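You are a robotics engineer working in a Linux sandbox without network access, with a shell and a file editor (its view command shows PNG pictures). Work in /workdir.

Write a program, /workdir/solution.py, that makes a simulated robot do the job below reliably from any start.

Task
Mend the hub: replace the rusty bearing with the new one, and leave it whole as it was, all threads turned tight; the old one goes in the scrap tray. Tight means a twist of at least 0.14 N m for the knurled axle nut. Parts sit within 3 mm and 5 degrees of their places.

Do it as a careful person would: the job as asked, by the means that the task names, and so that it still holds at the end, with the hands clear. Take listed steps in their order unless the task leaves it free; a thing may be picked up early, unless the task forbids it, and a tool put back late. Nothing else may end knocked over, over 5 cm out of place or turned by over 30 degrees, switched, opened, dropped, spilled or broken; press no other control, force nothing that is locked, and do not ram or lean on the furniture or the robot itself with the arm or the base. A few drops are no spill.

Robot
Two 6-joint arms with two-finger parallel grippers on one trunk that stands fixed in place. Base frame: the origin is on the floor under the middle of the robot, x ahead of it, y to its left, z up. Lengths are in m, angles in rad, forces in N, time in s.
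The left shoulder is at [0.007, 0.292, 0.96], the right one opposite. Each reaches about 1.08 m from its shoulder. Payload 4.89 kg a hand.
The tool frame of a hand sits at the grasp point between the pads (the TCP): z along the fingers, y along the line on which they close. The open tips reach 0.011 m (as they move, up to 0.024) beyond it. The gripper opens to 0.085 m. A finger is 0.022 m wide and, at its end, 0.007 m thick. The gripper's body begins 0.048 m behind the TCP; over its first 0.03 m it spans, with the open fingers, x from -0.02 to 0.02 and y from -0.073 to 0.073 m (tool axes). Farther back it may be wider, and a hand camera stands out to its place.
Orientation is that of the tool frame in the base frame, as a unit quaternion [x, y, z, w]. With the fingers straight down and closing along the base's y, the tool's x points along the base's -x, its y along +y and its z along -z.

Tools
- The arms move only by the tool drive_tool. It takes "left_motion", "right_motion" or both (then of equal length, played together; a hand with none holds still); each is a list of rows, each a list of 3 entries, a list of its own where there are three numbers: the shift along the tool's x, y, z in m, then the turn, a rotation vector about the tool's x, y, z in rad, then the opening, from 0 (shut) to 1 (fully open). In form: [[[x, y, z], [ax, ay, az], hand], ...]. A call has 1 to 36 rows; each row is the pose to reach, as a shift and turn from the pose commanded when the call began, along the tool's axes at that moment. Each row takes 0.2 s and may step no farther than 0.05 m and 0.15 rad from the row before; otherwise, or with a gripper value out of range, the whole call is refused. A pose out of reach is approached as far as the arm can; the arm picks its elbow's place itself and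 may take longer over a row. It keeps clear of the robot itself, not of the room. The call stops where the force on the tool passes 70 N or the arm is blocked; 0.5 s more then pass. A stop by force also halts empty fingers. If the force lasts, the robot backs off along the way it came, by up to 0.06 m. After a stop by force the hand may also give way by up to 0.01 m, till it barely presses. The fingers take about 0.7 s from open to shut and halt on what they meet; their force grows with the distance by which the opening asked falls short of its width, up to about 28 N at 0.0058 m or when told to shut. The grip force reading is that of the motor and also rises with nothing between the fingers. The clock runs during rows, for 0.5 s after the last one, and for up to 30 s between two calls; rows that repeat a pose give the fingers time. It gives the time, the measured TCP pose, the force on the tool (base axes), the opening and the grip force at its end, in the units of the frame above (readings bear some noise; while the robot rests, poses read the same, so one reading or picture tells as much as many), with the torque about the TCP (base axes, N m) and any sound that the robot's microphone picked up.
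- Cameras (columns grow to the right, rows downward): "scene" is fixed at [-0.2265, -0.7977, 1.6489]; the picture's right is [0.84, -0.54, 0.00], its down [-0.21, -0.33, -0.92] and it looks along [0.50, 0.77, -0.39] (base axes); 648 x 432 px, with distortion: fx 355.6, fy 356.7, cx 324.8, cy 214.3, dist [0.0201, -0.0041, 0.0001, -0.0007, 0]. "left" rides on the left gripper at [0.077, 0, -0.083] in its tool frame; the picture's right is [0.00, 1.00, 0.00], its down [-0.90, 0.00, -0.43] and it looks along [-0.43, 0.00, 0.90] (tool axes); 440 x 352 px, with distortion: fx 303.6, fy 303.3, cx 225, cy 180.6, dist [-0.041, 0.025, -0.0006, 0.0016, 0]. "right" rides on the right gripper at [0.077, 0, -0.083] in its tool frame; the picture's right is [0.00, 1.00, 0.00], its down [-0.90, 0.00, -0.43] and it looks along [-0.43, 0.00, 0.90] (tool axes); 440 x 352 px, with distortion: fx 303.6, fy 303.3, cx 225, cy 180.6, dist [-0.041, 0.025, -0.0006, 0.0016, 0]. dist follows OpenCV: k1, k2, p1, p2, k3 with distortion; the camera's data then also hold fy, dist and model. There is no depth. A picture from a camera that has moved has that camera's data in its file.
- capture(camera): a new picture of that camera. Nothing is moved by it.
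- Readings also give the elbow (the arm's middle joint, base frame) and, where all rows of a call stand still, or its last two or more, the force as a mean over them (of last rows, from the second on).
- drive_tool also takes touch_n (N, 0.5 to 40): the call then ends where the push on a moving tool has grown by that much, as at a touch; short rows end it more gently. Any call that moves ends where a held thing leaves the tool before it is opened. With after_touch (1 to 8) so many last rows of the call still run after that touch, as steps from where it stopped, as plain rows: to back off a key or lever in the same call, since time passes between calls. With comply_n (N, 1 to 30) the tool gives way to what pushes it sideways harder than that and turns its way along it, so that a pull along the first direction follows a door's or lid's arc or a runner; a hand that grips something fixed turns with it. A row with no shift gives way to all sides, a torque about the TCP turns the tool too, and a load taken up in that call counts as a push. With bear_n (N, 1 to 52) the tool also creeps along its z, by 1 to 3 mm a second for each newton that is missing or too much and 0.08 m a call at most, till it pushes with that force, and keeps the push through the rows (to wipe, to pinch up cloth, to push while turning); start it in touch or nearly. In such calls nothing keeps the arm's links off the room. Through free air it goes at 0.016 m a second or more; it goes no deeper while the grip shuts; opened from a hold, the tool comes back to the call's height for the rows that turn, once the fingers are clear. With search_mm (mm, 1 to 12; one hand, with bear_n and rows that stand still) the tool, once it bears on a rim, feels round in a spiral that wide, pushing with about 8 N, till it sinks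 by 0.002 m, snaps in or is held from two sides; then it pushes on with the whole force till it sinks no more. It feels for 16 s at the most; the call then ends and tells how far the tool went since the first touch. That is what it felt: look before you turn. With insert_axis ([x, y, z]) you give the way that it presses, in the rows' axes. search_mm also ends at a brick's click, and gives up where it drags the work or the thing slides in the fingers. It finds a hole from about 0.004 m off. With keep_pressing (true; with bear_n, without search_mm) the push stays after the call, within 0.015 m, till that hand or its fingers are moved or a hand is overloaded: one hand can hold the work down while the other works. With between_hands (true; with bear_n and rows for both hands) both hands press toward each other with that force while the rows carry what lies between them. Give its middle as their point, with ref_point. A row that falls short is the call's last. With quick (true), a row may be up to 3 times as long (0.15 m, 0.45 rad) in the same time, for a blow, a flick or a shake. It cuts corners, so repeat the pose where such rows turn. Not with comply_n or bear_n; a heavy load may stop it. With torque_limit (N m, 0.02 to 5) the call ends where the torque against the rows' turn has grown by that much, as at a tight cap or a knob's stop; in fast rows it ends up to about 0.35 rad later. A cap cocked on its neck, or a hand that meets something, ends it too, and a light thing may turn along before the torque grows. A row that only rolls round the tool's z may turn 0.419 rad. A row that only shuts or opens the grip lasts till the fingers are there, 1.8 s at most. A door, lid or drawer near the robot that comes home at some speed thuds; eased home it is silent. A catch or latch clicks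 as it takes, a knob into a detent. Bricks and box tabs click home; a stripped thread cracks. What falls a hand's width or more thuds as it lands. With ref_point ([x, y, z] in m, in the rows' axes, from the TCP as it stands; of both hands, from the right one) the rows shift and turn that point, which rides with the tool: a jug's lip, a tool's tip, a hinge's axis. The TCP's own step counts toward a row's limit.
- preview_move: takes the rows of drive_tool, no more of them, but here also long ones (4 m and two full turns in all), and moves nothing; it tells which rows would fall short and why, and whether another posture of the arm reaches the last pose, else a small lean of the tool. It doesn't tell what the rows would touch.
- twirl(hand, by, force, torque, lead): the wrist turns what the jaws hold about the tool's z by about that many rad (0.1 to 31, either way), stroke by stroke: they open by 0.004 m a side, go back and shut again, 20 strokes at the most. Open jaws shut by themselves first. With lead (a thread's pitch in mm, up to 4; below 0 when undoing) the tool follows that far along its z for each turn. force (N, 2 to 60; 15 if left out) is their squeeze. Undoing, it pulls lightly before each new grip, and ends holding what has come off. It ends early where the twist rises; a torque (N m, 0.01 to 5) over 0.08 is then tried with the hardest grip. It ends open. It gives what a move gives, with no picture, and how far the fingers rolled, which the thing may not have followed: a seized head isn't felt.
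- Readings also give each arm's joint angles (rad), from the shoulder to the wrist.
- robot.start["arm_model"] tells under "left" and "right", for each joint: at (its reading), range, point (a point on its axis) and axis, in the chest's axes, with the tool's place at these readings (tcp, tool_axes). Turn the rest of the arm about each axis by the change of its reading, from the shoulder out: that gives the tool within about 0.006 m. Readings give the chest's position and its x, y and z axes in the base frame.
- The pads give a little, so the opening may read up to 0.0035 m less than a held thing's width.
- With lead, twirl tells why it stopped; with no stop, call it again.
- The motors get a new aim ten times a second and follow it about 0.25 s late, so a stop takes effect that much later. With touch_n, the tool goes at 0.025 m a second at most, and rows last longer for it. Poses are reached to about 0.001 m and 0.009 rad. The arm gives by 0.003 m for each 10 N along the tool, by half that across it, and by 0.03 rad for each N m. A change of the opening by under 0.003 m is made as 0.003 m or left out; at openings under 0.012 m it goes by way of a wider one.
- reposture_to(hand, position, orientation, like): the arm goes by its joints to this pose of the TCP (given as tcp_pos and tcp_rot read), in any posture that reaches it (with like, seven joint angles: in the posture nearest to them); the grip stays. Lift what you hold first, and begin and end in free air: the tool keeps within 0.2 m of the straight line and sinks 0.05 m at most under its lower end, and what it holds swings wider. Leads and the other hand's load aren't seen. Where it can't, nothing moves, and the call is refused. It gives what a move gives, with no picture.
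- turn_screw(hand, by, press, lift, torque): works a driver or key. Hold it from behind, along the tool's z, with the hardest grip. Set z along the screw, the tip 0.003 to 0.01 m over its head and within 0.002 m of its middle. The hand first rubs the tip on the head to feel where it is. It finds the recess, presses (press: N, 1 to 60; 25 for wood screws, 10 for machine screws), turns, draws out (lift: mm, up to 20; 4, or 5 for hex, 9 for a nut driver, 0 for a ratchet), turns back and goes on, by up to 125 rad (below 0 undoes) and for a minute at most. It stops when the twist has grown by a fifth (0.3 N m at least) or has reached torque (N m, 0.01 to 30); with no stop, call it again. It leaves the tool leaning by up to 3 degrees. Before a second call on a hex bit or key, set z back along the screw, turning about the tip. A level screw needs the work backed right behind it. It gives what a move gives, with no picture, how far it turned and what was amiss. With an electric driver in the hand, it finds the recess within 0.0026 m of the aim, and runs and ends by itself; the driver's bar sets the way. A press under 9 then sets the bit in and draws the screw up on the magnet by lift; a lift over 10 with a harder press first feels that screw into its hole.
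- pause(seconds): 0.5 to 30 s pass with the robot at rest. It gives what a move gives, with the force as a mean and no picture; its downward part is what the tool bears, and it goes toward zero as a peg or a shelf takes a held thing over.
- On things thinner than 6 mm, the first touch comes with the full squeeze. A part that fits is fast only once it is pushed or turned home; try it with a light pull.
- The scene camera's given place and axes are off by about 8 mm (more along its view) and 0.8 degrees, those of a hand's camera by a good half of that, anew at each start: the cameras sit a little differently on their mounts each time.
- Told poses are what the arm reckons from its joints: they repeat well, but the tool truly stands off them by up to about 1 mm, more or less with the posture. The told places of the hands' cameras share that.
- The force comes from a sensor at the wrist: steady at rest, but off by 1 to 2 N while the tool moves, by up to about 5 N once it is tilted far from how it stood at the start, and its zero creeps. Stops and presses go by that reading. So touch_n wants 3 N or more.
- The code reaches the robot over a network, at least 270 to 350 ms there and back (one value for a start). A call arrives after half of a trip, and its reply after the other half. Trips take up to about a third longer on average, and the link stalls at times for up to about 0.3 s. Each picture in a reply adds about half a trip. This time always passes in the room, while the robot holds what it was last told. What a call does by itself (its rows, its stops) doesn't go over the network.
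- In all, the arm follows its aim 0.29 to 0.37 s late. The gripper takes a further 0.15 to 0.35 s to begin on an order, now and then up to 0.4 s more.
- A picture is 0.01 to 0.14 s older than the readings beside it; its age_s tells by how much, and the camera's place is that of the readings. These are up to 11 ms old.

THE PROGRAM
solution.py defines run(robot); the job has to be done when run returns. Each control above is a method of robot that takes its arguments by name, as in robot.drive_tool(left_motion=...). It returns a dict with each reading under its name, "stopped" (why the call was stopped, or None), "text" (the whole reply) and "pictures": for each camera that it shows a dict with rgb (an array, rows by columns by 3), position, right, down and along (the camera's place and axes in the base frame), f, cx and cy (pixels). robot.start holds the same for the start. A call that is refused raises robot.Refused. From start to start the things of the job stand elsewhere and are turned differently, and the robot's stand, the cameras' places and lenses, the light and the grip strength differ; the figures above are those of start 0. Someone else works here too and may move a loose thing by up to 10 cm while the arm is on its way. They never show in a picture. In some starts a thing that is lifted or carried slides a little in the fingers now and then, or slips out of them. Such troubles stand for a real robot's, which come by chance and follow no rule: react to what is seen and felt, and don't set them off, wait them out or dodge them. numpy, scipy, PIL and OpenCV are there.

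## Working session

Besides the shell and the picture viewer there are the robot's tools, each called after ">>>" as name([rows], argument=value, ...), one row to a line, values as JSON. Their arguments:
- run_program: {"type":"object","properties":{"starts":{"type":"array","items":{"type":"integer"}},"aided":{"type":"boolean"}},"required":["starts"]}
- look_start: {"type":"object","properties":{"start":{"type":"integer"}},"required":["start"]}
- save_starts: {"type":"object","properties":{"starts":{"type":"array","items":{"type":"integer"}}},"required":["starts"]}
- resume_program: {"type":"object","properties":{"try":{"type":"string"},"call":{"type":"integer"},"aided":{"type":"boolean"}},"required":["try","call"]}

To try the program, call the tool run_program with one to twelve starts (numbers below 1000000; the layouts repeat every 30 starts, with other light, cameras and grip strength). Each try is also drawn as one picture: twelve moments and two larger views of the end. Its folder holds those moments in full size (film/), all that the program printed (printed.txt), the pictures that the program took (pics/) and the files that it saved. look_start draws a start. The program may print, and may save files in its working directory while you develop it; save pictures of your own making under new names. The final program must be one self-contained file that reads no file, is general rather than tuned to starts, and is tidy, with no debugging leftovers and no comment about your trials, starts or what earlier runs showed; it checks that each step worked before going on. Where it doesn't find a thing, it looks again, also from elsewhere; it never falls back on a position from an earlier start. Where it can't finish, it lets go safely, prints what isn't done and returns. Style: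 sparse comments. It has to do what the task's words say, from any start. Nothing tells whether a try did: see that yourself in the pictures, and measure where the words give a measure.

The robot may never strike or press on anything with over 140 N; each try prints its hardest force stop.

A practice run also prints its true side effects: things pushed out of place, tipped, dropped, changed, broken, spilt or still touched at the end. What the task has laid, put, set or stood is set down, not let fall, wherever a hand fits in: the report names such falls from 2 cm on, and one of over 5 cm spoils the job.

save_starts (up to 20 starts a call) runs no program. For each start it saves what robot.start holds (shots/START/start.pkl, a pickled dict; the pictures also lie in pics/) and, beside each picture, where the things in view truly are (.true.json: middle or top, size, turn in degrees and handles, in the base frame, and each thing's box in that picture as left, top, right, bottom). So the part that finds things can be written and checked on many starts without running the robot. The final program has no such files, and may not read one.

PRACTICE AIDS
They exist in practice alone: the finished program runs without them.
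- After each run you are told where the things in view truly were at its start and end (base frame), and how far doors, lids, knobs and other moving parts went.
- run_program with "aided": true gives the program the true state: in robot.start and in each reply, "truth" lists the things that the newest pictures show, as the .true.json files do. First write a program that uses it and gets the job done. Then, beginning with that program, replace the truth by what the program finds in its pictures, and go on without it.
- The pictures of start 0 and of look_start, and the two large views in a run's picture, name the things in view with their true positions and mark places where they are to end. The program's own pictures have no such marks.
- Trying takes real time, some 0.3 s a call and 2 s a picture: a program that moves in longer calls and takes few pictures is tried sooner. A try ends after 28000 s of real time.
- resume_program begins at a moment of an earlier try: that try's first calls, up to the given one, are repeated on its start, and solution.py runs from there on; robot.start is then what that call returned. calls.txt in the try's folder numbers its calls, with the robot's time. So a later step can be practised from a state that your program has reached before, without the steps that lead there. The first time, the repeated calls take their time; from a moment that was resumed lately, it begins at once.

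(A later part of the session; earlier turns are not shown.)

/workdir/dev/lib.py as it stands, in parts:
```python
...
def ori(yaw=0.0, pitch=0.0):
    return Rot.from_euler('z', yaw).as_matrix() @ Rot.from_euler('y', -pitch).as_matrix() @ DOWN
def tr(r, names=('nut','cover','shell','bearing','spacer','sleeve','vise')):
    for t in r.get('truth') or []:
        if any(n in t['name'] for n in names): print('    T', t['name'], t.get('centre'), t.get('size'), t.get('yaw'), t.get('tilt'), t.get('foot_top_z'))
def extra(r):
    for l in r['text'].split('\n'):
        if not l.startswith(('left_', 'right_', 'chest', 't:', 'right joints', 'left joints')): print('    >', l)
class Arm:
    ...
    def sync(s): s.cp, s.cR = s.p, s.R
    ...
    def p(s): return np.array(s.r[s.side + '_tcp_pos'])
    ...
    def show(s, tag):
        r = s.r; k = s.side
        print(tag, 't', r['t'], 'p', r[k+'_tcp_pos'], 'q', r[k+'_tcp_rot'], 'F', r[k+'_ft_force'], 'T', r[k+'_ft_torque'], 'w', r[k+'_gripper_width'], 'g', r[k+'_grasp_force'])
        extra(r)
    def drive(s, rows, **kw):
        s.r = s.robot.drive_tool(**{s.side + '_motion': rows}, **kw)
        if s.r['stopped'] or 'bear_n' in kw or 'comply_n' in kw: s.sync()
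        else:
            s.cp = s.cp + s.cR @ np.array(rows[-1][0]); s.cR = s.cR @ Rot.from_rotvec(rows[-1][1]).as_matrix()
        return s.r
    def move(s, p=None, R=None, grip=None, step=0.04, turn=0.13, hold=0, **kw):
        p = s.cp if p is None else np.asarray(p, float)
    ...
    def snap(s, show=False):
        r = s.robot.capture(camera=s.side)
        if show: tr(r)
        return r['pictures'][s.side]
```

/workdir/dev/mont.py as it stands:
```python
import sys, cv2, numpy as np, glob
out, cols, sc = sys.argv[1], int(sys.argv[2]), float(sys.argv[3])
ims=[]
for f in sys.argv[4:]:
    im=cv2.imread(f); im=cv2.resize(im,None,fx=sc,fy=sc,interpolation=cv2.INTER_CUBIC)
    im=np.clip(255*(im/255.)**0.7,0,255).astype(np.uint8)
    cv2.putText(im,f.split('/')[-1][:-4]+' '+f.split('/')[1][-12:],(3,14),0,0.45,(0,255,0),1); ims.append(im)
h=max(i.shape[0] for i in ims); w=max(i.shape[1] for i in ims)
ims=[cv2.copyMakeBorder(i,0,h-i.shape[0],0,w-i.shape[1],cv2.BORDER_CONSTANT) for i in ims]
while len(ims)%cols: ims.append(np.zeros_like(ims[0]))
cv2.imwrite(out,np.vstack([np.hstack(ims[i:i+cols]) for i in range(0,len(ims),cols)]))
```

>>> resume_program(try="005_start14", call=95, aided=true)

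```text
start 14: the program ran to its end; ended at 482 s after 54 calls; force stops 0; side effects: none; picture: runs/006_start14/film.png
truly, at the start (base frame, m): new bearing middle [0.662, 0.065, 0.855], turned -167.0 degrees; hub shell middle [0.64, -0.11, 0.932], turned -90.0 degrees; dust cover middle [0.64, -0.11, 0.972], turned -90.0 degrees; knurled axle nut middle [0.64, -0.11, 0.986], turned -90.0 degrees; scrap top [0.68, -0.3, 0.854], turned -90.0 degrees; scrap tray middle [0.68, -0.3, 0.861], turned -90.0 degrees; axle vise middle [0.64, -0.11, 0.922], turned -90.0 degrees; tumble dryer power button middle [0.439, -0.26, 0.76], slid to -0.0 (shut 0.0, open 0.002)
truly, at the end (base frame, m): new bearing middle [0.662, 0.049, 0.855], turned -165.0 degrees; spacer sleeve middle [0.555, 0.058, 0.875], turned -90.0 degrees; hub shell middle [0.511, -0.13, 0.885], turned -90.0 degrees; dust cover middle [0.51, -0.23, 0.856], turned -90.0 degrees; knurled axle nut middle [0.51, -0.31, 0.857], turned -90.0 degrees; rusty bearing middle [0.679, -0.3, 0.859], turned -89.0 degrees; scrap top [0.68, -0.3, 0.854], turned -90.0 degrees; axle vise middle [0.64, -0.112, 0.922], turned -90.0 degrees; scrap tray middle [0.68, -0.3, 0.861], turned -90.0 degrees; leaflet middle [0.899, -0.2, 0.978], turned -90.0 degrees; tumble dryer program dial middle [0.431, -0.105, 0.776], turned to -0.0 degrees (shut 0.0, open 315.0); tumble dryer water tank middle [0.513, 0.078, 0.768], slid to 0.0 (shut 0.0, open 0.2); tumble dryer power button middle [0.439, -0.26, 0.76], slid to -0.0 (shut 0.0, open 0.002); laundry tablet middle [0.977, 0.05, 0.862], turned 90.0 degrees; laundry tablet middle [1.01, 0.05, 0.862], turned 90.0 degrees; tablet tray middle [1.01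, 0.05, 0.857], turned 90.0 degrees
truly, parts that move: tumble dryer power button slides from 0 (shut) to 2 (open) mm: -0 at the start, -0 to -0 on the way, -0 at the end; tumble dryer program dial turns from 0 (shut) to 315 (open) degrees: -0 at the start, -0 to -0 on the way, -0 at the end; tumble dryer water tank slides from 0 (shut) to 200 (open) mm: 0 at the start, 0 to 0 on the way, 0 at the end; washing machine start button slides from 0 (shut) to 2 (open) mm: -0 at the start, -0 to -0 on the way, -0 at the end; washing machine power button slides from 0 (shut) to 2 (open) mm: -0 at the start, -0 to -0 on the way, -0 at the end
F [0.4, 1.0, 1.1] T [-0.18, 0.07, -0.1] w 0.0508 g 0.0
    > stopped in row 10 (right hand): the force on the tool changed by as much as was asked; the commanded pose now lies on the row's line, as far along as the tool got
rusty t 435.1 p [0.6361, -0.1122, 0.9135] q [-0.002, 0.959, 0.004, 0.284] F [-1.3, 10.1, 6.1] T [-0.07, 0.17, -0.08] w 0.0316 g 36.8
    T rusty bearing [0.64, -0.112, 0.901] [0.032, 0.032, 0.01] -90.0 0 [0.896, 0.906]
lift t 438.6 p [0.6362, -0.1124, 0.9192] q [-0.002, 0.959, 0.004, 0.283] F [2.1, 10.3, -3.0] T [-0.05, 0.04, -0.06] w 0.0316 g 37.0
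    T rusty bearing [0.64, -0.112, 0.907] [0.032, 0.032, 0.01] -90.0 0 [0.902, 0.912]
lift t 444.5 p [0.6323, -0.1102, 1.0326] q [0.0, 0.959, 0.002, 0.285] F [0.4, 1.0, 0.2] T [-0.18, 0.08, -0.12] w 0.0316 g 36.7
    T rusty bearing [0.636, -0.11, 1.02] [0.032, 0.032, 0.01] -90.0 0 [1.015, 1.025]
tray t 454.1 p [0.6738, -0.2995, 0.8791] q [0.0, 0.959, 0.002, 0.284] F [0.4, 1.2, 1.8] T [-0.21, 0.12, -0.1] w 0.0316 g 36.5
    > stopped in row 16 (right hand): the force on the tool changed by as much as was asked; the commanded pose now lies on the row's line, as far along as the tool got
    T rusty bearing [0.679, -0.3, 0.859] [0.032, 0.032, 0.01] -89.0 0 [0.854, 0.864]
table t 469.3 p [0.6569, 0.0374, 0.8812] q [0.0, 0.959, 0.002, 0.285] F [0.4, 0.5, 1.5] T [-0.13, 0.13, -0.08] w 0.0516 g 0.0
    > stopped in row 8 (right hand): the force on the tool changed by as much as was asked; the commanded pose now lies on the row's line, as far along as the tool got
new t 472.7 p [0.6564, 0.0376, 0.8856] q [0.0, 0.958, 0.002, 0.286] F [-0.6, 1.0, 5.4] T [-0.18, 0.11, -0.09] w 0.0 g 27.2
    T new bearing [0.662, 0.049, 0.855] [0.032, 0.032, 0.01] -165.0 0 [0.85, 0.86]
    T new bearing [0.662, 0.049, 0.855] [0.032, 0.032, 0.01] -165.0 0 [0.85, 0.86]
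    T new bearing [0.662, 0.049, 0.855] [0.032, 0.032, 0.01] -165.0 0 [0.85, 0.86]
over t 478.5 p [0.6338, -0.1097, 1.0254] q [0.0, 0.959, 0.002, 0.285] F [0.5, 1.2, 1.0] T [-0.19, 0.11, -0.11] w 0.0 g 29.6
    T new bearing [0.662, 0.049, 0.855] [0.032, 0.032, 0.01] -165.0 0 [0.85, 0.86]
in t 481.7 p [0.6338, -0.1097, 1.0203] q [0.0, 0.959, 0.002, 0.285] F [0.4, 1.4, 1.8] T [-0.19, 0.11, -0.12] w 0.0 g 30.0
    > stopped in row 10 (right hand): the force on the tool changed by as much as was asked; the commanded pose now lies on the row's line, as far along as the tool got
    T new bearing [0.662, 0.049, 0.855] [0.032, 0.032, 0.01] -165.0 0 [0.85, 0.86]
```

```bash
cd /workdir; d=$(ls -d runs/* | tail -1); echo $d; cut -c1-170 $d/printed.txt | grep -v 'stopped in row'; python3 dev/mont.py /tmp/a.png 5 0.85 $(ls $d/pics/*right.png | tail -20)
```

```text
runs/006_start14
spacer t 401.6 p [0.6402, -0.1104, 0.9608] q [-0.001, 1.0, -0.002, 0.003] F [0.2, 1.4, 1.2] T [0.04, 0.06, 0.0] w 0.0189 g 36.6
    T spacer sleeve [0.64, -0.11, 0.931] [0.019, 0.019, 0.05] -90.0 0 [0.906, 0.956]
lift t 407.4 p [0.6401, -0.11, 1.0702] q [-0.001, 1.0, -0.003, 0.003] F [-0.1, -0.3, 0.1] T [0.03, 0.0, -0.01] w 0.0189 g 36.8
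    T spacer sleeve [0.64, -0.11, 1.04] [0.019, 0.019, 0.05] -90.0 0 [1.015, 1.065]
down t 415.8 p [0.5549, 0.058, 0.9048] q [-0.001, 1.0, -0.003, 0.003] F [-0.1, -0.1, 0.9] T [0.01, 0.0, 0.01] w 0.0189 g 36.7
off [ 0.00668298  0.         -0.02096635]
at t 432.4 p [0.6369, -0.115, 0.911] q [0.001, 0.959, 0.002, 0.283] F [0.4, 1.0, 1.1] T [-0.18, 0.07, -0.1] w 0.0508 g 0.0
rusty t 435.1 p [0.6361, -0.1122, 0.9135] q [-0.002, 0.959, 0.004, 0.284] F [-1.3, 10.1, 6.1] T [-0.07, 0.17, -0.08] w 0.0316 g 36.8
    T rusty bearing [0.64, -0.112, 0.901] [0.032, 0.032, 0.01] -90.0 0 [0.896, 0.906]
lift t 438.6 p [0.6362, -0.1124, 0.9192] q [-0.002, 0.959, 0.004, 0.283] F [2.1, 10.3, -3.0] T [-0.05, 0.04, -0.06] w 0.0316 g 37.0
    T rusty bearing [0.64, -0.112, 0.907] [0.032, 0.032, 0.01] -90.0 0 [0.902, 0.912]
lift t 444.5 p [0.6323, -0.1102, 1.0326] q [0.0, 0.959, 0.002, 0.285] F [0.4, 1.0, 0.2] T [-0.18, 0.08, -0.12] w 0.0316 g 36.7
    T rusty bearing [0.636, -0.11, 1.02] [0.032, 0.032, 0.01] -90.0 0 [1.015, 1.025]
tray t 454.1 p [0.6738, -0.2995, 0.8791] q [0.0, 0.959, 0.002, 0.284] F [0.4, 1.2, 1.8] T [-0.21, 0.12, -0.1] w 0.0316 g 36.5
    T rusty bearing [0.679, -0.3, 0.859] [0.032, 0.032, 0.01] -89.0 0 [0.854, 0.864]
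table t 469.3 p [0.6569, 0.0374, 0.8812] q [0.0, 0.959, 0.002, 0.285] F [0.4, 0.5, 1.5] T [-0.13, 0.13, -0.08] w 0.0516 g 0.0
new t 472.7 p [0.6564, 0.0376, 0.8856] q [0.0, 0.958, 0.002, 0.286] F [-0.6, 1.0, 5.4] T [-0.18, 0.11, -0.09] w 0.0 g 27.2
    T new bearing [0.662, 0.049, 0.855] [0.032, 0.032, 0.01] -165.0 0 [0.85, 0.86]
    T new bearing [0.662, 0.049, 0.855] [0.032, 0.032, 0.01] -165.0 0 [0.85, 0.86]
    T new bearing [0.662, 0.049, 0.855] [0.032, 0.032, 0.01] -165.0 0 [0.85, 0.86]
over t 478.5 p [0.6338, -0.1097, 1.0254] q [0.0, 0.959, 0.002, 0.285] F [0.5, 1.2, 1.0] T [-0.19, 0.11, -0.11] w 0.0 g 29.6
    T new bearing [0.662, 0.049, 0.855] [0.032, 0.032, 0.01] -165.0 0 [0.85, 0.86]
in t 481.7 p [0.6338, -0.1097, 1.0203] q [0.0, 0.959, 0.002, 0.285] F [0.4, 1.4, 1.8] T [-0.19, 0.11, -0.12] w 0.0 g 30.0
    T new bearing [0.662, 0.049, 0.855] [0.032, 0.032, 0.01] -165.0 0 [0.85, 0.86]
```

View /tmp/a.png

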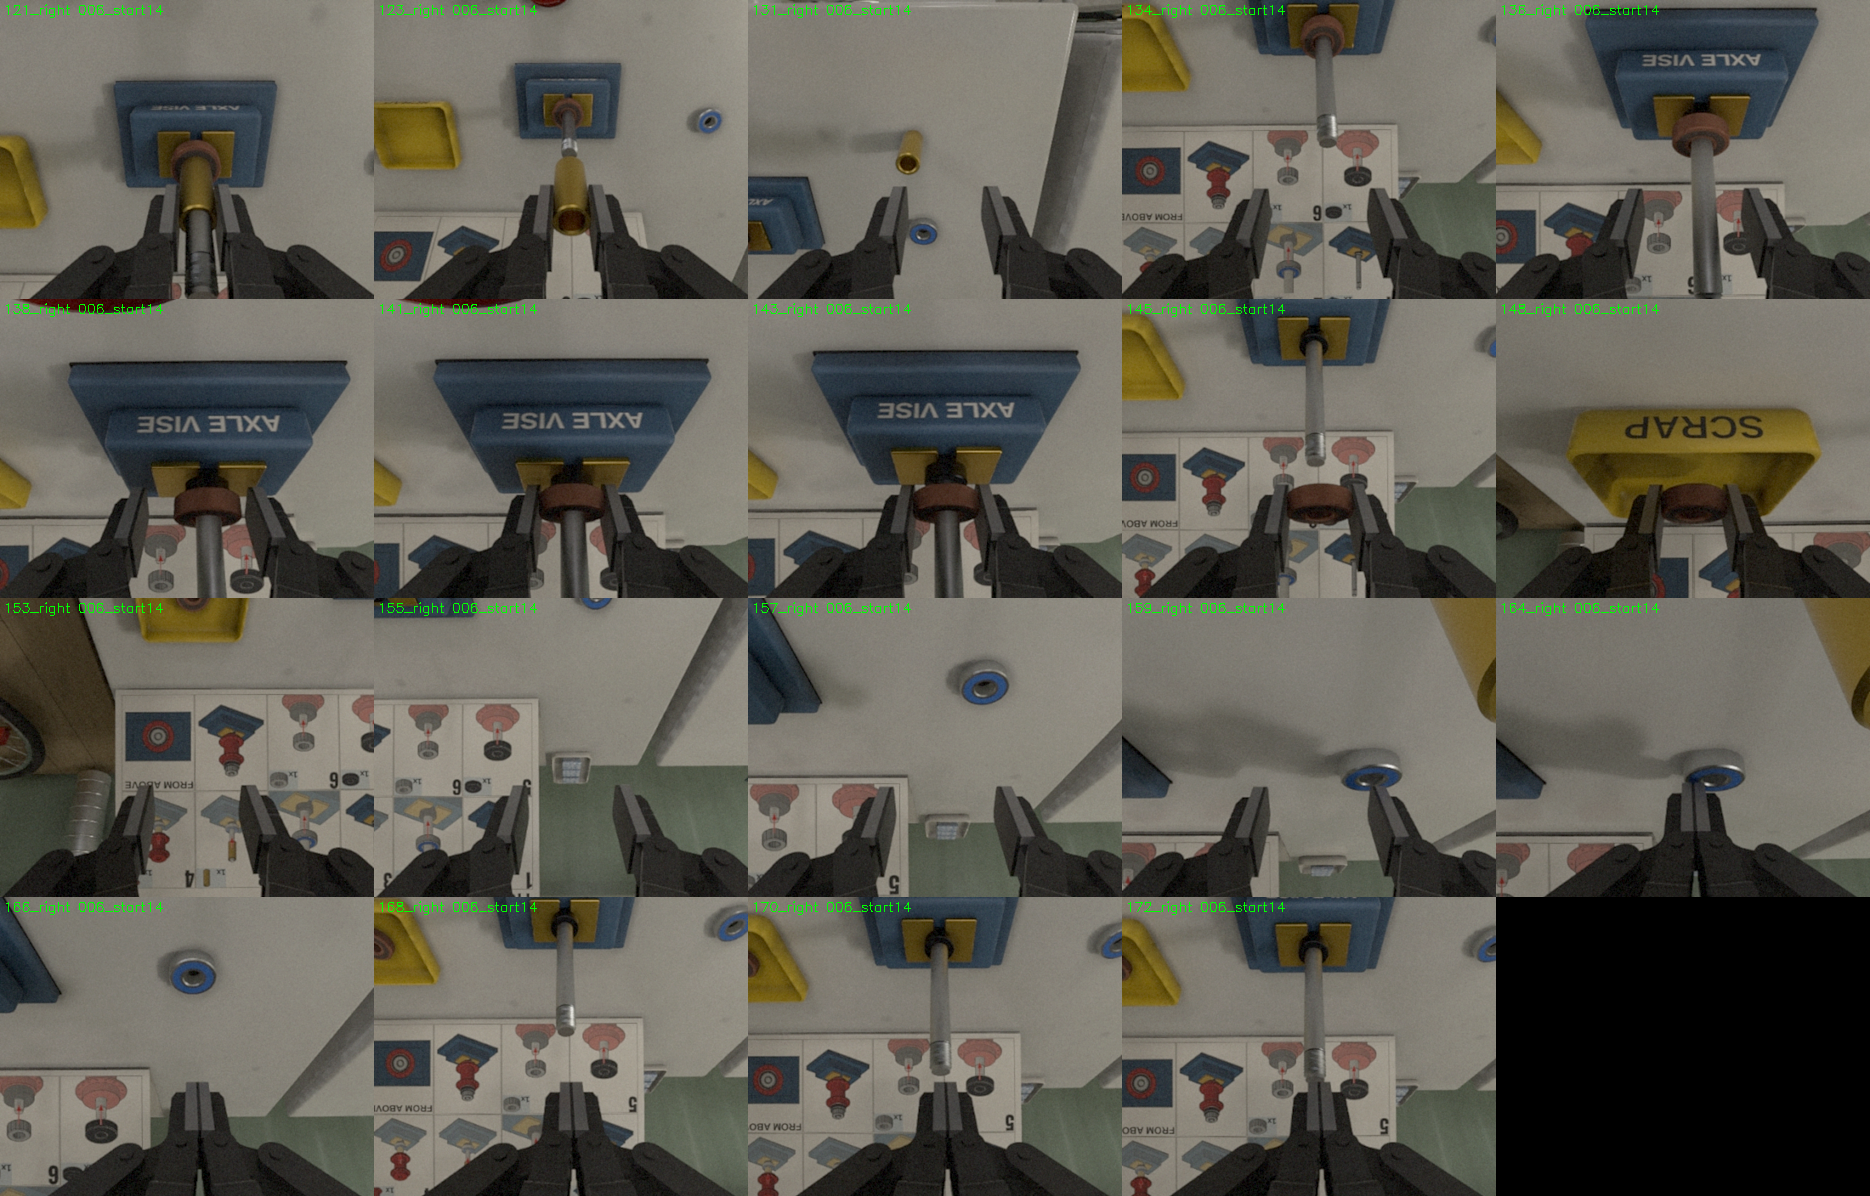

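```bash
cd /workdir; ls runs/006_start14/pics/*scene.png; python3 - <<'EOF'
import cv2,glob,numpy as np
fs=sorted(glob.glob('runs/006_start14/pics/*scene.png'))[-3:]
o=[cv2.resize(cv2.imread(f)[190:400,300:500],None,fx=3,fy=3,interpolation=cv2.INTER_CUBIC) for f in fs]
cv2.imwrite('/tmp/b.png',np.clip(255*(np.hstack(o)/255.)**0.6,0,255).astype(np.uint8))
EOF
sed -n 96,150p runs/006_start14/calls.txt | tr '\n' ';'
```

```text
runs/006_start14/pics/139_scene.png
runs/006_start14/pics/150_scene.png
runs/006_start14/pics/161_scene.png
96 396.4 s drive_tool;97 400.1 s drive_tool;98 401.6 s drive_tool;99 402.0 s capture;100 407.4 s drive_tool;101 407.8 s capture;102 409.0 s drive_tool;103 411.1 s drive_tool;104 412.9 s drive_tool;105 415.8 s drive_tool;106 418.0 s drive_tool;107 419.5 s drive_tool;108 419.8 s capture;109 421.8 s drive_tool;110 423.9 s drive_tool;111 424.2 s capture;112 428.9 s drive_tool;113 429.2 s capture;114 432.4 s drive_tool;115 432.7 s capture;116 433.2 s capture;117 435.1 s drive_tool;118 435.4 s capture;119 438.6 s drive_tool;120 439.0 s capture;121 444.5 s drive_tool;122 444.8 s capture;123 447.8 s drive_tool;124 449.5 s drive_tool;125 449.8 s capture;126 454.1 s drive_tool;127 454.5 s capture;128 456.7 s drive_tool;129 458.7 s drive_tool;130 459.0 s capture;131 462.2 s drive_tool;132 462.6 s capture;133 464.5 s drive_tool;134 464.8 s capture;135 466.2 s drive_tool;136 466.7 s capture;137 469.3 s drive_tool;138 469.6 s capture;139 470.8 s drive_tool;140 472.7 s drive_tool;141 473.1 s capture;142 474.4 s drive_tool;143 474.8 s capture;144 476.8 s drive_tool;145 477.2 s capture;146 478.5 s drive_tool;147 478.8 s capture;148 481.7 s drive_tool;149 482.0 s capture;
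```

View /tmp/b.png

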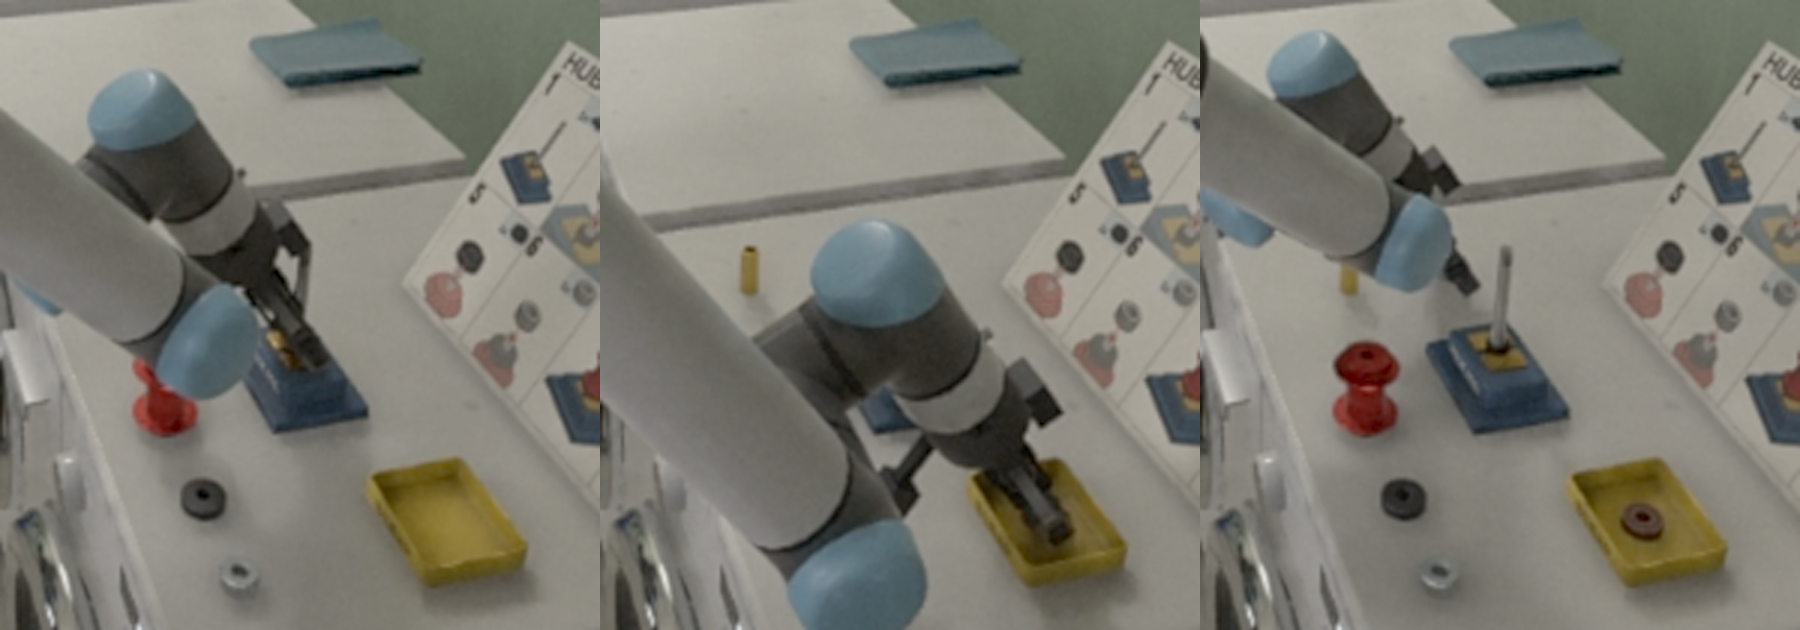

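```bash
cd /workdir; python3 - <<'EOF'
s=open('dev/lib.py').read()
s=s.replace("""        if s.r['stopped'] or 'bear_n' in kw or 'comply_n' in kw: s.sync()
        else:
            s.cp = s.cp + s.cR @ np.array(rows[-1][0]); s.cR = s.cR @ Rot.from_rotvec(rows[-1][1]).as_matrix()
""","""        if s.r['stopped'] or 'bear_n' in kw or 'comply_n' in kw: s.sync()
        else:
            s.cp = s.cp + s.cR @ np.array(rows[-1][0]); s.cR = s.cR @ Rot.from_rotvec(rows[-1][1]).as_matrix()
            if np.linalg.norm(s.cp - s.p) > 0.002: print('OFF', s.p - s.cp); extra(s.r); s.sync()
""")
s+='''    def exact(s, p, R=None):
        s.move(p, R)
        for k in range(4):
            e = np.asarray(p) - s.p
            if np.linalg.norm(e[:2]) < 0.0004: break
            s.move(s.cp + 0.7 * e)
'''
s=s.replace("print('    >', l)","print('    >', l[:160].replace('the force on the tool changed by as much as was asked; the commanded pose now lies on the row', 'touch'))")
open('dev/lib.py','w').write(s)
EOF
cat > dev/explore5.py <<'EOF'
def one(a, n):
    r = a.robot.capture(camera=a.side); tr(r, n)
def brief(a, tag, p0):
    print(tag, 't', a.r['t'], 'd', np.round((a.p - p0) * 1000, 1), 'F', a.r['right_ft_force'], (a.r['stopped'] or '')[-150:] if 'search' in tag else bool(a.r['stopped']))
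def trial(a, over, offs, name):
    for o in offs:
        a.exact(over + np.array([o[0], o[1], 0]) / 1000); brief(a, name + ' over', over)
        a.move(a.cp - Z * 0.02, step=0.001, touch_n=5); brief(a, '    push', over)
        if a.r['stopped']:
            ax = (a.cR.T @ -Z).tolist()
            a.drive([[[0, 0, 0], [0, 0, 0], 0]] * 3, bear_n=8, search_mm=5, insert_axis=ax); brief(a, '    search', over); extra(a.r)
        a.move([*a.cp[:2], over[2]], step=0.005)
    one(a, [name, 'vise'])
def run(robot):
    a = Arm(robot, 'right'); l = Arm(robot, 'left')
    l.move([0.38, 0.5, 1.2]); l.show('left')
    hub = np.array([0.64, -0.11, 0])
    def put(spot, ztravel, zlow, g):
        a.move([*a.cp[:2], ztravel]); a.move(spot + Z * ztravel, ori()); a.move(spot + Z * (zlow + 0.008))
        a.move(spot + Z * (zlow - 0.01), step=0.001, touch_n=4); a.show('down')
        a.move(grip=g, hold=3); a.move(spot + Z * 1.0); a.snap()
    a.move(hub + Z * 1.03, ori(), grip=0.45); a.exact(hub + Z * 0.96); a.move(grip=0); a.show('spacer')
    over = hub + Z * (0.96 + 0.089 + 0.004)
    a.move(over, step=0.01, touch_n=15)
    trial(a, over, [(0, 0), (1, 0), (2, 0), (-2, 0), (0, 2), (3, 0), (0, -4)], 'spacer')
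    put(hub + [-0.13, 0.25, 0], 1.07, 0.904, 0.45)
    th = 0.58; R = ori(0, th)
    off = R @ np.array([0.0059, 0, 0.0212])
    a.move(hub + [-0.05, 0.1, 1.08]); a.move(hub + Z * 1.04 - off, R, grip=0.6)
    a.exact(hub + Z * 0.93 - off)
    a.move(hub + Z * 0.901 - off, step=0.005, touch_n=5); a.exact(hub + Z * 0.901 - off); a.show('at'); a.snap()
    a.move(grip=0); a.show('rusty'); one(a, ['rusty'])
    over = hub + Z * 1.004 - off
    a.move(over, step=0.01, touch_n=25); a.show('lift'); one(a, ['rusty'])
    trial(a, over, [(0, 0), (1, 0), (-1, 0), (2, 0), (-2, 0), (0, 2), (3, 0), (0, -4)], 'rusty')
    tray = hub + [0.04, -0.19, 0]
    a.move(a.cp + Z * 0.01)
    a.move(tray + Z * 1.012 - off); a.move(tray + Z * 0.87 - off)
    a.move(tray + Z * 0.85 - off, step=0.001, touch_n=4); a.show('tray')
    a.move(grip=0.52, hold=3); a.move(tray + Z * 1.05 - off)
    nb = np.array([0.662, 0.065, 0])
    a.move(nb + Z * 1.05 - off); a.move(nb + Z * 0.93 - off, grip=0.6); a.snap(); a.exact(nb + Z * 0.865 - off); a.snap()
    a.move(nb + Z * 0.845 - off, step=0.001, touch_n=4); a.show('table')
    a.move(a.cp + Z * 0.0028); a.move(grip=0); a.show('new'); one(a, ['new'])
    a.move(nb + Z * 1.03 - off); one(a, ['new'])
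    a.move(hub + Z * 1.03 - off); one(a, ['new'])
    a.exact(hub + Z * 1.004 - off); a.show('over'); one(a, ['new'])
    a.move(hub + Z * 0.98 - off, step=0.001, touch_n=5); a.show('in'); one(a, ['new'])
    if not a.r['stopped']:
        a.move(hub + Z * 0.91 - off, step=0.005, touch_n=10); a.show('in')
        a.move(hub + Z * 0.89 - off, step=0.001, touch_n=6); a.show('seat'); one(a, ['new'])
        a.move(grip=0.6, hold=3); a.move(hub + Z * 1.04 - off); one(a, ['new'])
EOF
cat dev/lib.py dev/explore5.py > solution.py
```

```text
(no output)
```

>>> resume_program(try="005_start14", call=95, aided=true)

```text
start 14: the program ran to its end; ended at 772 s after 157 calls; force stops 0; side effects: none; picture: runs/007_start14/film.png
truly, at the start (base frame, m): new bearing middle [0.662, 0.065, 0.855], turned -167.0 degrees; hub shell middle [0.64, -0.11, 0.932], turned -90.0 degrees; dust cover middle [0.64, -0.11, 0.972], turned -90.0 degrees; knurled axle nut middle [0.64, -0.11, 0.986], turned -90.0 degrees; scrap top [0.68, -0.3, 0.854], turned -90.0 degrees; scrap tray middle [0.68, -0.3, 0.861], turned -90.0 degrees; axle vise middle [0.64, -0.11, 0.922], turned -90.0 degrees; tumble dryer power button middle [0.439, -0.26, 0.76], slid to -0.0 (shut 0.0, open 0.002)
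truly, at the end (base frame, m): new bearing middle [0.665, 0.069, 0.855], turned -159.0 degrees; spacer sleeve middle [0.508, 0.14, 0.875], turned -114.0 degrees; hub shell middle [0.511, -0.13, 0.885], turned -90.0 degrees; dust cover middle [0.51, -0.23, 0.856], turned -90.0 degrees; knurled axle nut middle [0.51, -0.31, 0.857], turned -90.0 degrees; rusty bearing middle [0.681, -0.3, 0.859], turned -84.0 degrees; scrap top [0.68, -0.3, 0.854], turned -90.0 degrees; axle vise middle [0.64, -0.11, 0.922], turned -90.0 degrees; scrap tray middle [0.68, -0.3, 0.861], turned -90.0 degrees; leaflet middle [0.899, -0.2, 0.978], turned -90.0 degrees; tumble dryer program dial middle [0.431, -0.105, 0.776], turned to -0.0 degrees (shut 0.0, open 315.0); tumble dryer water tank middle [0.513, 0.078, 0.768], slid to 0.0 (shut 0.0, open 0.2); tumble dryer power button middle [0.439, -0.26, 0.76], slid to -0.0 (shut 0.0, open 0.002); laundry tablet middle [0.977, 0.05, 0.862], turned 90.0 degrees; laundry tablet middle [1.01, 0.05, 0.862], turned 90.0 degrees; tablet tray middle [1.01, 0.05, 0.857], turned 90.0 degrees
truly, parts that move: tumble dryer power button slides from 0 (shut) to 2 (open) mm: -0 at the start, -0 to -0 on the way, -0 at the end; tumble dryer program dial turns from 0 (shut) to 315 (open) degrees: -0 at the start, -0 to -0 on the way, -0 at the end; tumble dryer water tank slides from 0 (shut) to 200 (open) mm: 0 at the start, 0 to 0 on the way, 0 at the end; washing machine start button slides from 0 (shut) to 2 (open) mm: -0 at the start, -0 to -0 on the way, -0 at the end; washing machine power button slides from 0 (shut) to 2 (open) mm: -0 at the start, -0 to -0 on the way, -0 at the end
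[-2.4, 1.1, 0.2] True
    search t 634.9 d [ -1.4   0.2 -86.8] F [0.1, 0.5, 0.0] 
    > the right tool went since the first touch: [-0.0017, 0.0002, -0.0651]
rusty over t 645.1 d [-1.6 -0.4  0. ] F [0.0, 0.8, 0.1] False
    push t 650.2 d [ -1.4  -0.2 -19.8] F [0.5, 0.3, 0.9] False
rusty over t 657.5 d [0.2 1.6 0. ] F [0.4, 0.6, 0.0] False
    push t 660.6 d [-0.8  1.2 -6.5] F [0.3, 0.4, 1.1] True
    search t 669.5 d [ -1.    0.4 -86.5] F [0.1, 0.4, 1.1] 
    > the right tool went since the first touch: [-0.0001, -0.0007, -0.08]
rusty over t 679.6 d [ 2.6 -0.3  0.5] F [0.8, 0.6, 0.8] False
    push t 682.5 d [ 2.6 -0.2 -5.7] F [0.6, 0.5, 2.3] True
    search t 693.9 d [ -0.7  -0.1 -86.2] F [0.3, 0.6, 1.2] 
    > the right tool went since the first touch: [-0.0034, 0.0002, -0.0804]
rusty over t 704.3 d [ 0.7 -3.8 -0.2] F [0.6, 0.4, 0.3] False
    push t 707.2 d [ 0.7 -3.6 -5.4] F [0.2, 0.9, 2.0] True
    search t 718.7 d [ -0.6   0.1 -85.9] F [0.2, 0.7, 0.6] 
    > the right tool went since the first touch: [-0.0008, 0.0038, -0.0802]
    T rusty bearing [0.64, -0.11, 1.005] [0.032, 0.032, 0.01] -85.0 1 [1.0, 1.011]
    T axle vise [0.64, -0.11, 0.922] [0.12, 0.09, 0.145] -90.0 0 [0.85, 0.995]
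tray t 732.7 p [0.6731, -0.3001, 0.879] q [0.002, 0.948, -0.005, 0.317] F [0.8, -0.1, 1.4] T [-0.04, 0.1, -0.04] w 0.0316 g 36.8
    > stopped in row 15 (right hand): touch's line, as far along as the tool g
table t 755.3 p [0.6555, 0.0653, 0.8729] q [0.002, 0.948, -0.005, 0.318] F [0.8, 0.5, 2.5] T [-0.09, 0.2, -0.07] w 0.0516 g 0.2
    > stopped in row 17 (right hand): touch's line, as far along as the tool g
new t 758.0 p [0.6553, 0.0657, 0.8758] q [0.002, 0.948, -0.005, 0.318] F [0.7, 0.5, 0.9] T [-0.09, 0.11, -0.09] w 0.0308 g 36.6
    T new bearing [0.662, 0.065, 0.855] [0.032, 0.032, 0.01] -166.0 0 [0.85, 0.86]
    T new bearing [0.665, 0.069, 0.855] [0.032, 0.032, 0.01] -159.0 0 [0.85, 0.86]
    T new bearing [0.665, 0.069, 0.855] [0.032, 0.032, 0.01] -159.0 0 [0.85, 0.86]
over t 768.7 p [0.6337, -0.1102, 1.0252] q [0.002, 0.948, -0.006, 0.318] F [0.9, 0.6, 1.0] T [-0.13, 0.15, -0.09] w 0.0 g 29.7
    T new bearing [0.665, 0.069, 0.855] [0.032, 0.032, 0.01] -159.0 0 [0.85, 0.86]
in t 771.7 p [0.6331, -0.1096, 1.0201] q [0.002, 0.948, -0.006, 0.318] F [0.3, 0.3, 1.9] T [-0.08, 0.1, -0.06] w 0.0 g 29.7
    > stopped in row 9 (right hand): touch's line, as far along as the tool go
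    T new bearing [0.665, 0.069, 0.855] [0.032, 0.032, 0.01] -159.0 0 [0.85, 0.86]
```

```bash
cd /workdir; d=$(ls -d runs/* | tail -1); echo $d; cut -c1-190 $d/printed.txt | grep -v 'stopped in row'
```

```text
runs/007_start14
left t 397.8 p [0.3794, 0.4995, 1.2003] q [0.001, 1.0, -0.003, 0.0] F [0.4, 0.0, 1.0] T [0.02, 0.07, -0.01] w 0.0853 g 0.1
spacer t 406.0 p [0.64, -0.1101, 0.9593] q [-0.001, 1.0, -0.003, 0.003] F [-0.5, 0.9, 0.5] T [-0.01, -0.06, 0.0] w 0.0189 g 36.8
spacer over t 411.9 d [-0.2 -0.2 -0.1] F [0.3, 0.1, -0.1] False
    push t 417.0 d [ -0.2  -0.1 -19.4] F [0.2, -0.1, 0.6] False
spacer over t 421.1 d [ 0.7 -0.1 -0.4] F [-0.3, 0.4, 0.4] False
    push t 426.3 d [  0.8   0.  -19.6] F [-3.4, 0.2, 1.5] False
spacer over t 433.8 d [1.3 0.  0.3] F [-0.3, 0.0, 0.4] False
    push t 436.9 d [ 1.2  0.2 -6.8] F [0.1, -0.3, 0.2] True
    search t 447.4 d [ -0.5   0.2 -87. ] F [-0.4, -0.5, 1.0] 
    > the right tool went since the first touch: [-0.0014, 0.0001, -0.0602]
spacer over t 457.7 d [-1.5 -0.5  0.2] F [-0.1, 0.4, -0.4] False
    push t 460.3 d [-2.5 -0.2 -5. ] F [-0.1, -0.1, 1.5] True
    search t 470.2 d [ -0.8   0.1 -85.1] F [-0.3, 0.0, 0.4] 
    > the right tool went since the first touch: [0.0019, 0.0002, -0.0799]
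spacer over t 475.9 d [ 0.3  1.8 -0.2] F [-0.4, -0.3, -0.2] False
    push t 478.6 d [ 0.2  2.  -5.2] F [-0.1, -0.1, 0.6] True
    search t 488.5 d [ -0.7   0.1 -85.8] F [-0.2, -0.3, 0.7] 
    > the right tool went since the first touch: [-0.0008, -0.0019, -0.0807]
spacer over t 498.7 d [ 3.3 -0.4 -0.8] F [-0.1, -0.5, 0.5] False
    push t 501.4 d [ 3.4 -0.2 -5.3] F [0.1, -0.4, 1.4] True
    search t 512.1 d [ -0.5  -0.1 -84.8] F [0.5, -0.3, 0.9] 
    > the right tool went since the first touch: [-0.0038, 0.0002, -0.0797]
spacer over t 522.0 d [ 0.  -4.5  0.2] F [0.6, 0.0, 0.3] False
    push t 524.9 d [-0.1 -3.6 -5.5] F [0.0, -0.2, 1.7] True
    search t 536.6 d [ -0.4   0.1 -85.4] F [0.1, -0.5, 0.5] 
    > the right tool went since the first touch: [-0.0002, 0.0036, -0.0799]
    T spacer sleeve [0.64, -0.11, 1.025] [0.019, 0.019, 0.05] -114.0 0 [1.0, 1.05]
    T axle vise [0.64, -0.11, 0.922] [0.12, 0.09, 0.145] -90.0 0 [0.85, 0.995]
down t 550.8 p [0.5091, 0.1399, 0.9026] q [0.0, 1.0, 0.002, 0.001] F [0.4, -0.5, 1.3] T [0.09, 0.08, 0.0] w 0.0175 g 36.5
at t 566.0 p [0.6331, -0.1098, 0.9216] q [-0.003, 0.958, 0.002, 0.287] F [0.8, 0.8, 1.4] T [-0.14, 0.18, -0.08] w 0.0508 g 0.0
rusty t 568.6 p [0.6331, -0.11, 0.9221] q [-0.002, 0.958, 0.001, 0.286] F [0.5, 0.6, 1.4] T [-0.12, 0.15, -0.07] w 0.0321 g 37.4
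    T rusty bearing [0.64, -0.11, 0.902] [0.032, 0.032, 0.01] -89.0 0 [0.897, 0.907]
lift t 574.1 p [0.6349, -0.1104, 1.0246] q [-0.003, 0.958, 0.002, 0.286] F [0.7, 0.9, 0.2] T [-0.16, 0.11, -0.12] w 0.0321 g 36.8
    T rusty bearing [0.642, -0.11, 1.004] [0.032, 0.032, 0.01] -89.0 0 [0.999, 1.009]
OFF [ 0.00162106 -0.00038    -0.00126279]
rusty over t 580.2 d [-0.2  0.2  0. ] F [1.2, 0.5, 0.7] False
    push t 585.3 d [ -0.1   0.2 -19.5] F [0.3, 0.8, 0.7] False
rusty over t 590.6 d [ 0.9 -0.2 -0.4] F [0.5, 0.8, 0.2] False
    push t 593.0 d [ 0.7 -0.4 -6.1] F [0.0, 0.9, 0.8] True
    search t 603.7 d [ -0.1  -0.2 -85.7] F [0.7, 0.8, 0.8] 
    > the right tool went since the first touch: [-0.0004, 0.0, -0.0643]
rusty over t 609.3 d [-0.8  0.2  0.1] F [0.9, 0.7, 0.0] False
    push t 614.4 d [ -0.3   0.  -20.8] F [0.5, 0.3, 0.4] False
rusty over t 620.8 d [1.8 0.3 0.5] F [0.4, 0.5, 0.7] False
    push t 624.0 d [ 0.8 -0.1 -7. ] F [-2.4, 1.1, 0.2] True
    search t 634.9 d [ -1.4   0.2 -86.8] F [0.1, 0.5, 0.0] 
    > the right tool went since the first touch: [-0.0017, 0.0002, -0.0651]
rusty over t 645.1 d [-1.6 -0.4  0. ] F [0.0, 0.8, 0.1] False
    push t 650.2 d [ -1.4  -0.2 -19.8] F [0.5, 0.3, 0.9] False
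rusty over t 657.5 d [0.2 1.6 0. ] F [0.4, 0.6, 0.0] False
    push t 660.6 d [-0.8  1.2 -6.5] F [0.3, 0.4, 1.1] True
    search t 669.5 d [ -1.    0.4 -86.5] F [0.1, 0.4, 1.1] 
    > the right tool went since the first touch: [-0.0001, -0.0007, -0.08]
rusty over t 679.6 d [ 2.6 -0.3  0.5] F [0.8, 0.6, 0.8] False
    push t 682.5 d [ 2.6 -0.2 -5.7] F [0.6, 0.5, 2.3] True
    search t 693.9 d [ -0.7  -0.1 -86.2] F [0.3, 0.6, 1.2] 
    > the right tool went since the first touch: [-0.0034, 0.0002, -0.0804]
rusty over t 704.3 d [ 0.7 -3.8 -0.2] F [0.6, 0.4, 0.3] False
    push t 707.2 d [ 0.7 -3.6 -5.4] F [0.2, 0.9, 2.0] True
    search t 718.7 d [ -0.6   0.1 -85.9] F [0.2, 0.7, 0.6] 
    > the right tool went since the first touch: [-0.0008, 0.0038, -0.0802]
    T rusty bearing [0.64, -0.11, 1.005] [0.032, 0.032, 0.01] -85.0 1 [1.0, 1.011]
    T axle vise [0.64, -0.11, 0.922] [0.12, 0.09, 0.145] -90.0 0 [0.85, 0.995]
tray t 732.7 p [0.6731, -0.3001, 0.879] q [0.002, 0.948, -0.005, 0.317] F [0.8, -0.1, 1.4] T [-0.04, 0.1, -0.04] w 0.0316 g 36.8
table t 755.3 p [0.6555, 0.0653, 0.8729] q [0.002, 0.948, -0.005, 0.318] F [0.8, 0.5, 2.5] T [-0.09, 0.2, -0.07] w 0.0516 g 0.2
new t 758.0 p [0.6553, 0.0657, 0.8758] q [0.002, 0.948, -0.005, 0.318] F [0.7, 0.5, 0.9] T [-0.09, 0.11, -0.09] w 0.0308 g 36.6
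    T new bearing [0.662, 0.065, 0.855] [0.032, 0.032, 0.01] -166.0 0 [0.85, 0.86]
    T new bearing [0.665, 0.069, 0.855] [0.032, 0.032, 0.01] -159.0 0 [0.85, 0.86]
    T new bearing [0.665, 0.069, 0.855] [0.032, 0.032, 0.01] -159.0 0 [0.85, 0.86]
over t 768.7 p [0.6337, -0.1102, 1.0252] q [0.002, 0.948, -0.006, 0.318] F [0.9, 0.6, 1.0] T [-0.13, 0.15, -0.09] w 0.0 g 29.7
    T new bearing [0.665, 0.069, 0.855] [0.032, 0.032, 0.01] -159.0 0 [0.85, 0.86]
in t 771.7 p [0.6331, -0.1096, 1.0201] q [0.002, 0.948, -0.006, 0.318] F [0.3, 0.3, 1.9] T [-0.08, 0.1, -0.06] w 0.0 g 29.7
    T new bearing [0.665, 0.069, 0.855] [0.032, 0.032, 0.01] -159.0 0 [0.85, 0.86]
```

```bash
cd /workdir; python3 - <<'EOF'
import cv2,glob,numpy as np
fs=sorted(glob.glob('runs/007_start14/pics/*right.png'))
print([f[-13:-10] for f in fs])
sel=fs[-12:-9]+fs[-7:-4]
o=[cv2.resize(cv2.imread(f)[160:320,125:325],None,fx=3,fy=3,interpolation=cv2.INTER_CUBIC) for f in sel]
cv2.imwrite('/tmp/b.png',np.clip(255*(np.vstack([np.hstack(o[:3]),np.hstack(o[3:])])/255.)**0.6,0,255).astype(np.uint8))
print(sel)
EOF
tail -22 runs/007_start14/calls.txt | tr '\n' ';'
```

```text
['174', '181', '190', '192', '194', '253', '262', '268', '273', '275', '277', '283', '285']
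['runs/007_start14/pics/181_right.png', 'runs/007_start14/pics/190_right.png', 'runs/007_start14/pics/192_right.png', 'runs/007_start14/pics/262_right.png', 'runs/007_start14/pics/268_right.png', 'runs/007_start14/pics/273_right.png']
231 745.0 s drive_tool;232 746.2 s drive_tool;233 748.2 s drive_tool;234 749.3 s drive_tool;235 750.6 s drive_tool;236 751.0 s capture;237 755.3 s drive_tool;238 756.5 s drive_tool;239 758.0 s drive_tool;240 758.3 s capture;241 760.1 s drive_tool;242 760.5 s capture;243 762.6 s drive_tool;244 762.9 s capture;245 764.2 s drive_tool;246 765.3 s drive_tool;247 766.5 s drive_tool;248 767.5 s drive_tool;249 768.7 s drive_tool;250 769.0 s capture;251 771.7 s drive_tool;252 772.0 s capture;
```

View /tmp/b.png

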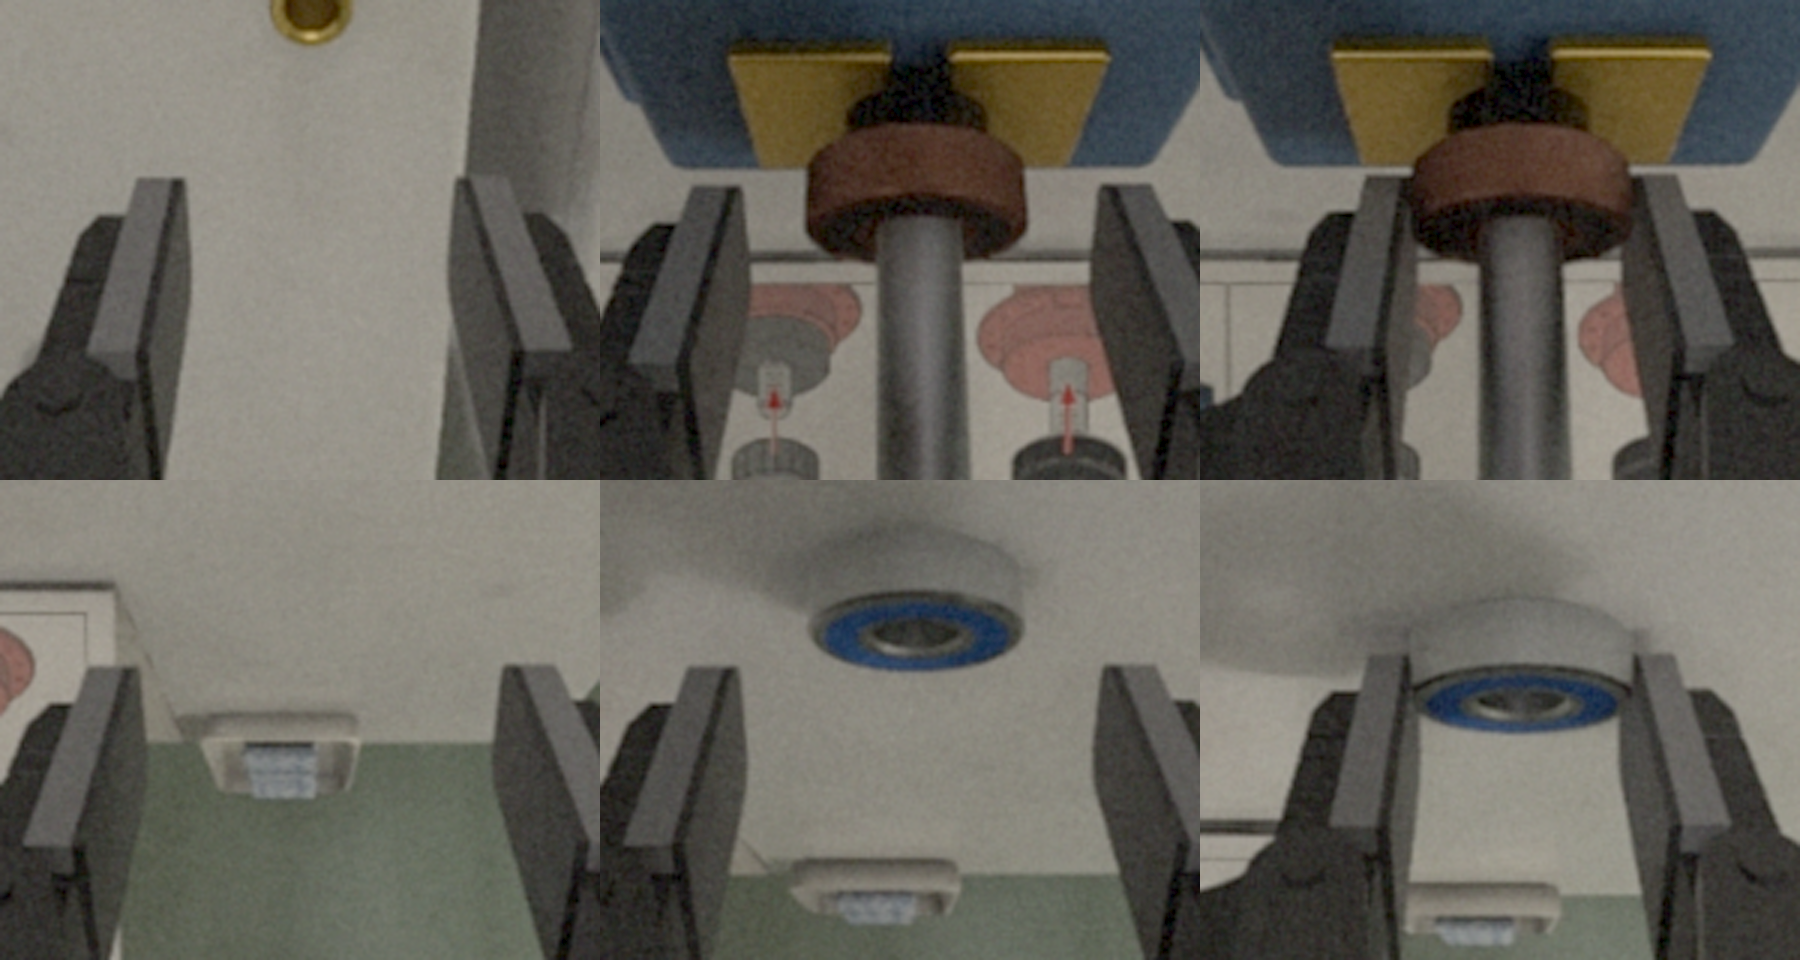

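```bash
cd /workdir; sed -i "s/if s.r\['stopped'\] or 'bear_n' in kw or 'comply_n' in kw: s.sync()/if s.r['stopped'] and 'as much as was asked' not in s.r['stopped']: print('STOP', s.r['stopped'], s.p)\n        if s.r['stopped'] or 'bear_n' in kw or 'comply_n' in kw: s.sync()/" dev/lib.py
cat > dev/explore6.py <<'EOF'
def where(a, name):
    r = a.robot.capture(camera=a.side)
    for t in r['truth']:
        if t['name'] == name: return np.array(t['centre']), t['tilt']
def run(robot):
    a = Arm(robot, 'right')
    nb = np.array([0.662, 0.065, 0])
    for th, d in [(0.58, 3), (0.58, 5), (0.5, 5), (0.5, 3), (0.5, 7), (0.5, 1), (0.44, 6), (0.5, 5)]:
        R = ori(0, th)
        corner = R @ np.array([0.011, 0, 0.0233])
        tip = lambda z: nb + [-d / 1000, 0, z] - corner
        a.move(tip(0.89), R, grip=0.52); a.exact(tip(0.858), R)
        a.move(tip(0.84), R, step=0.001, touch_n=4); zt = a.p[2] + corner[2]
        a.exact(tip(zt + 0.002), R); a.move(grip=0)
        w = a.r['right_gripper_width']; F = a.r['right_ft_force']
        a.move(a.cp + Z * 0.012, step=0.004)
        c, tilt = where(a, 'new bearing')
        print('th', th, 'd', d, 'touch', round(zt, 4), 'w', w, a.r['right_gripper_width'], 'F', F, 'rel', np.round((c - a.p - corner) * 1000, 1), 'tilt', tilt)
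        if a.r['right_gripper_width'] > 0.02:
            a.move(a.cp + Z * 0.08); a.move(a.cp - Z * 0.08)
            c, tilt = where(a, 'new bearing')
            print('    after', a.r['right_gripper_width'], np.round((c - a.p - corner) * 1000, 1), 'tilt', tilt)
            a.move(a.cp - Z * 0.02, step=0.001, touch_n=4)
        a.move(grip=0.52, hold=2); a.move(a.cp + Z * 0.03)
        c, tilt = where(a, 'new bearing'); nb = c * [1, 1, 0]
EOF
cat dev/lib.py dev/explore6.py > solution.py
```

```text
(no output)
```

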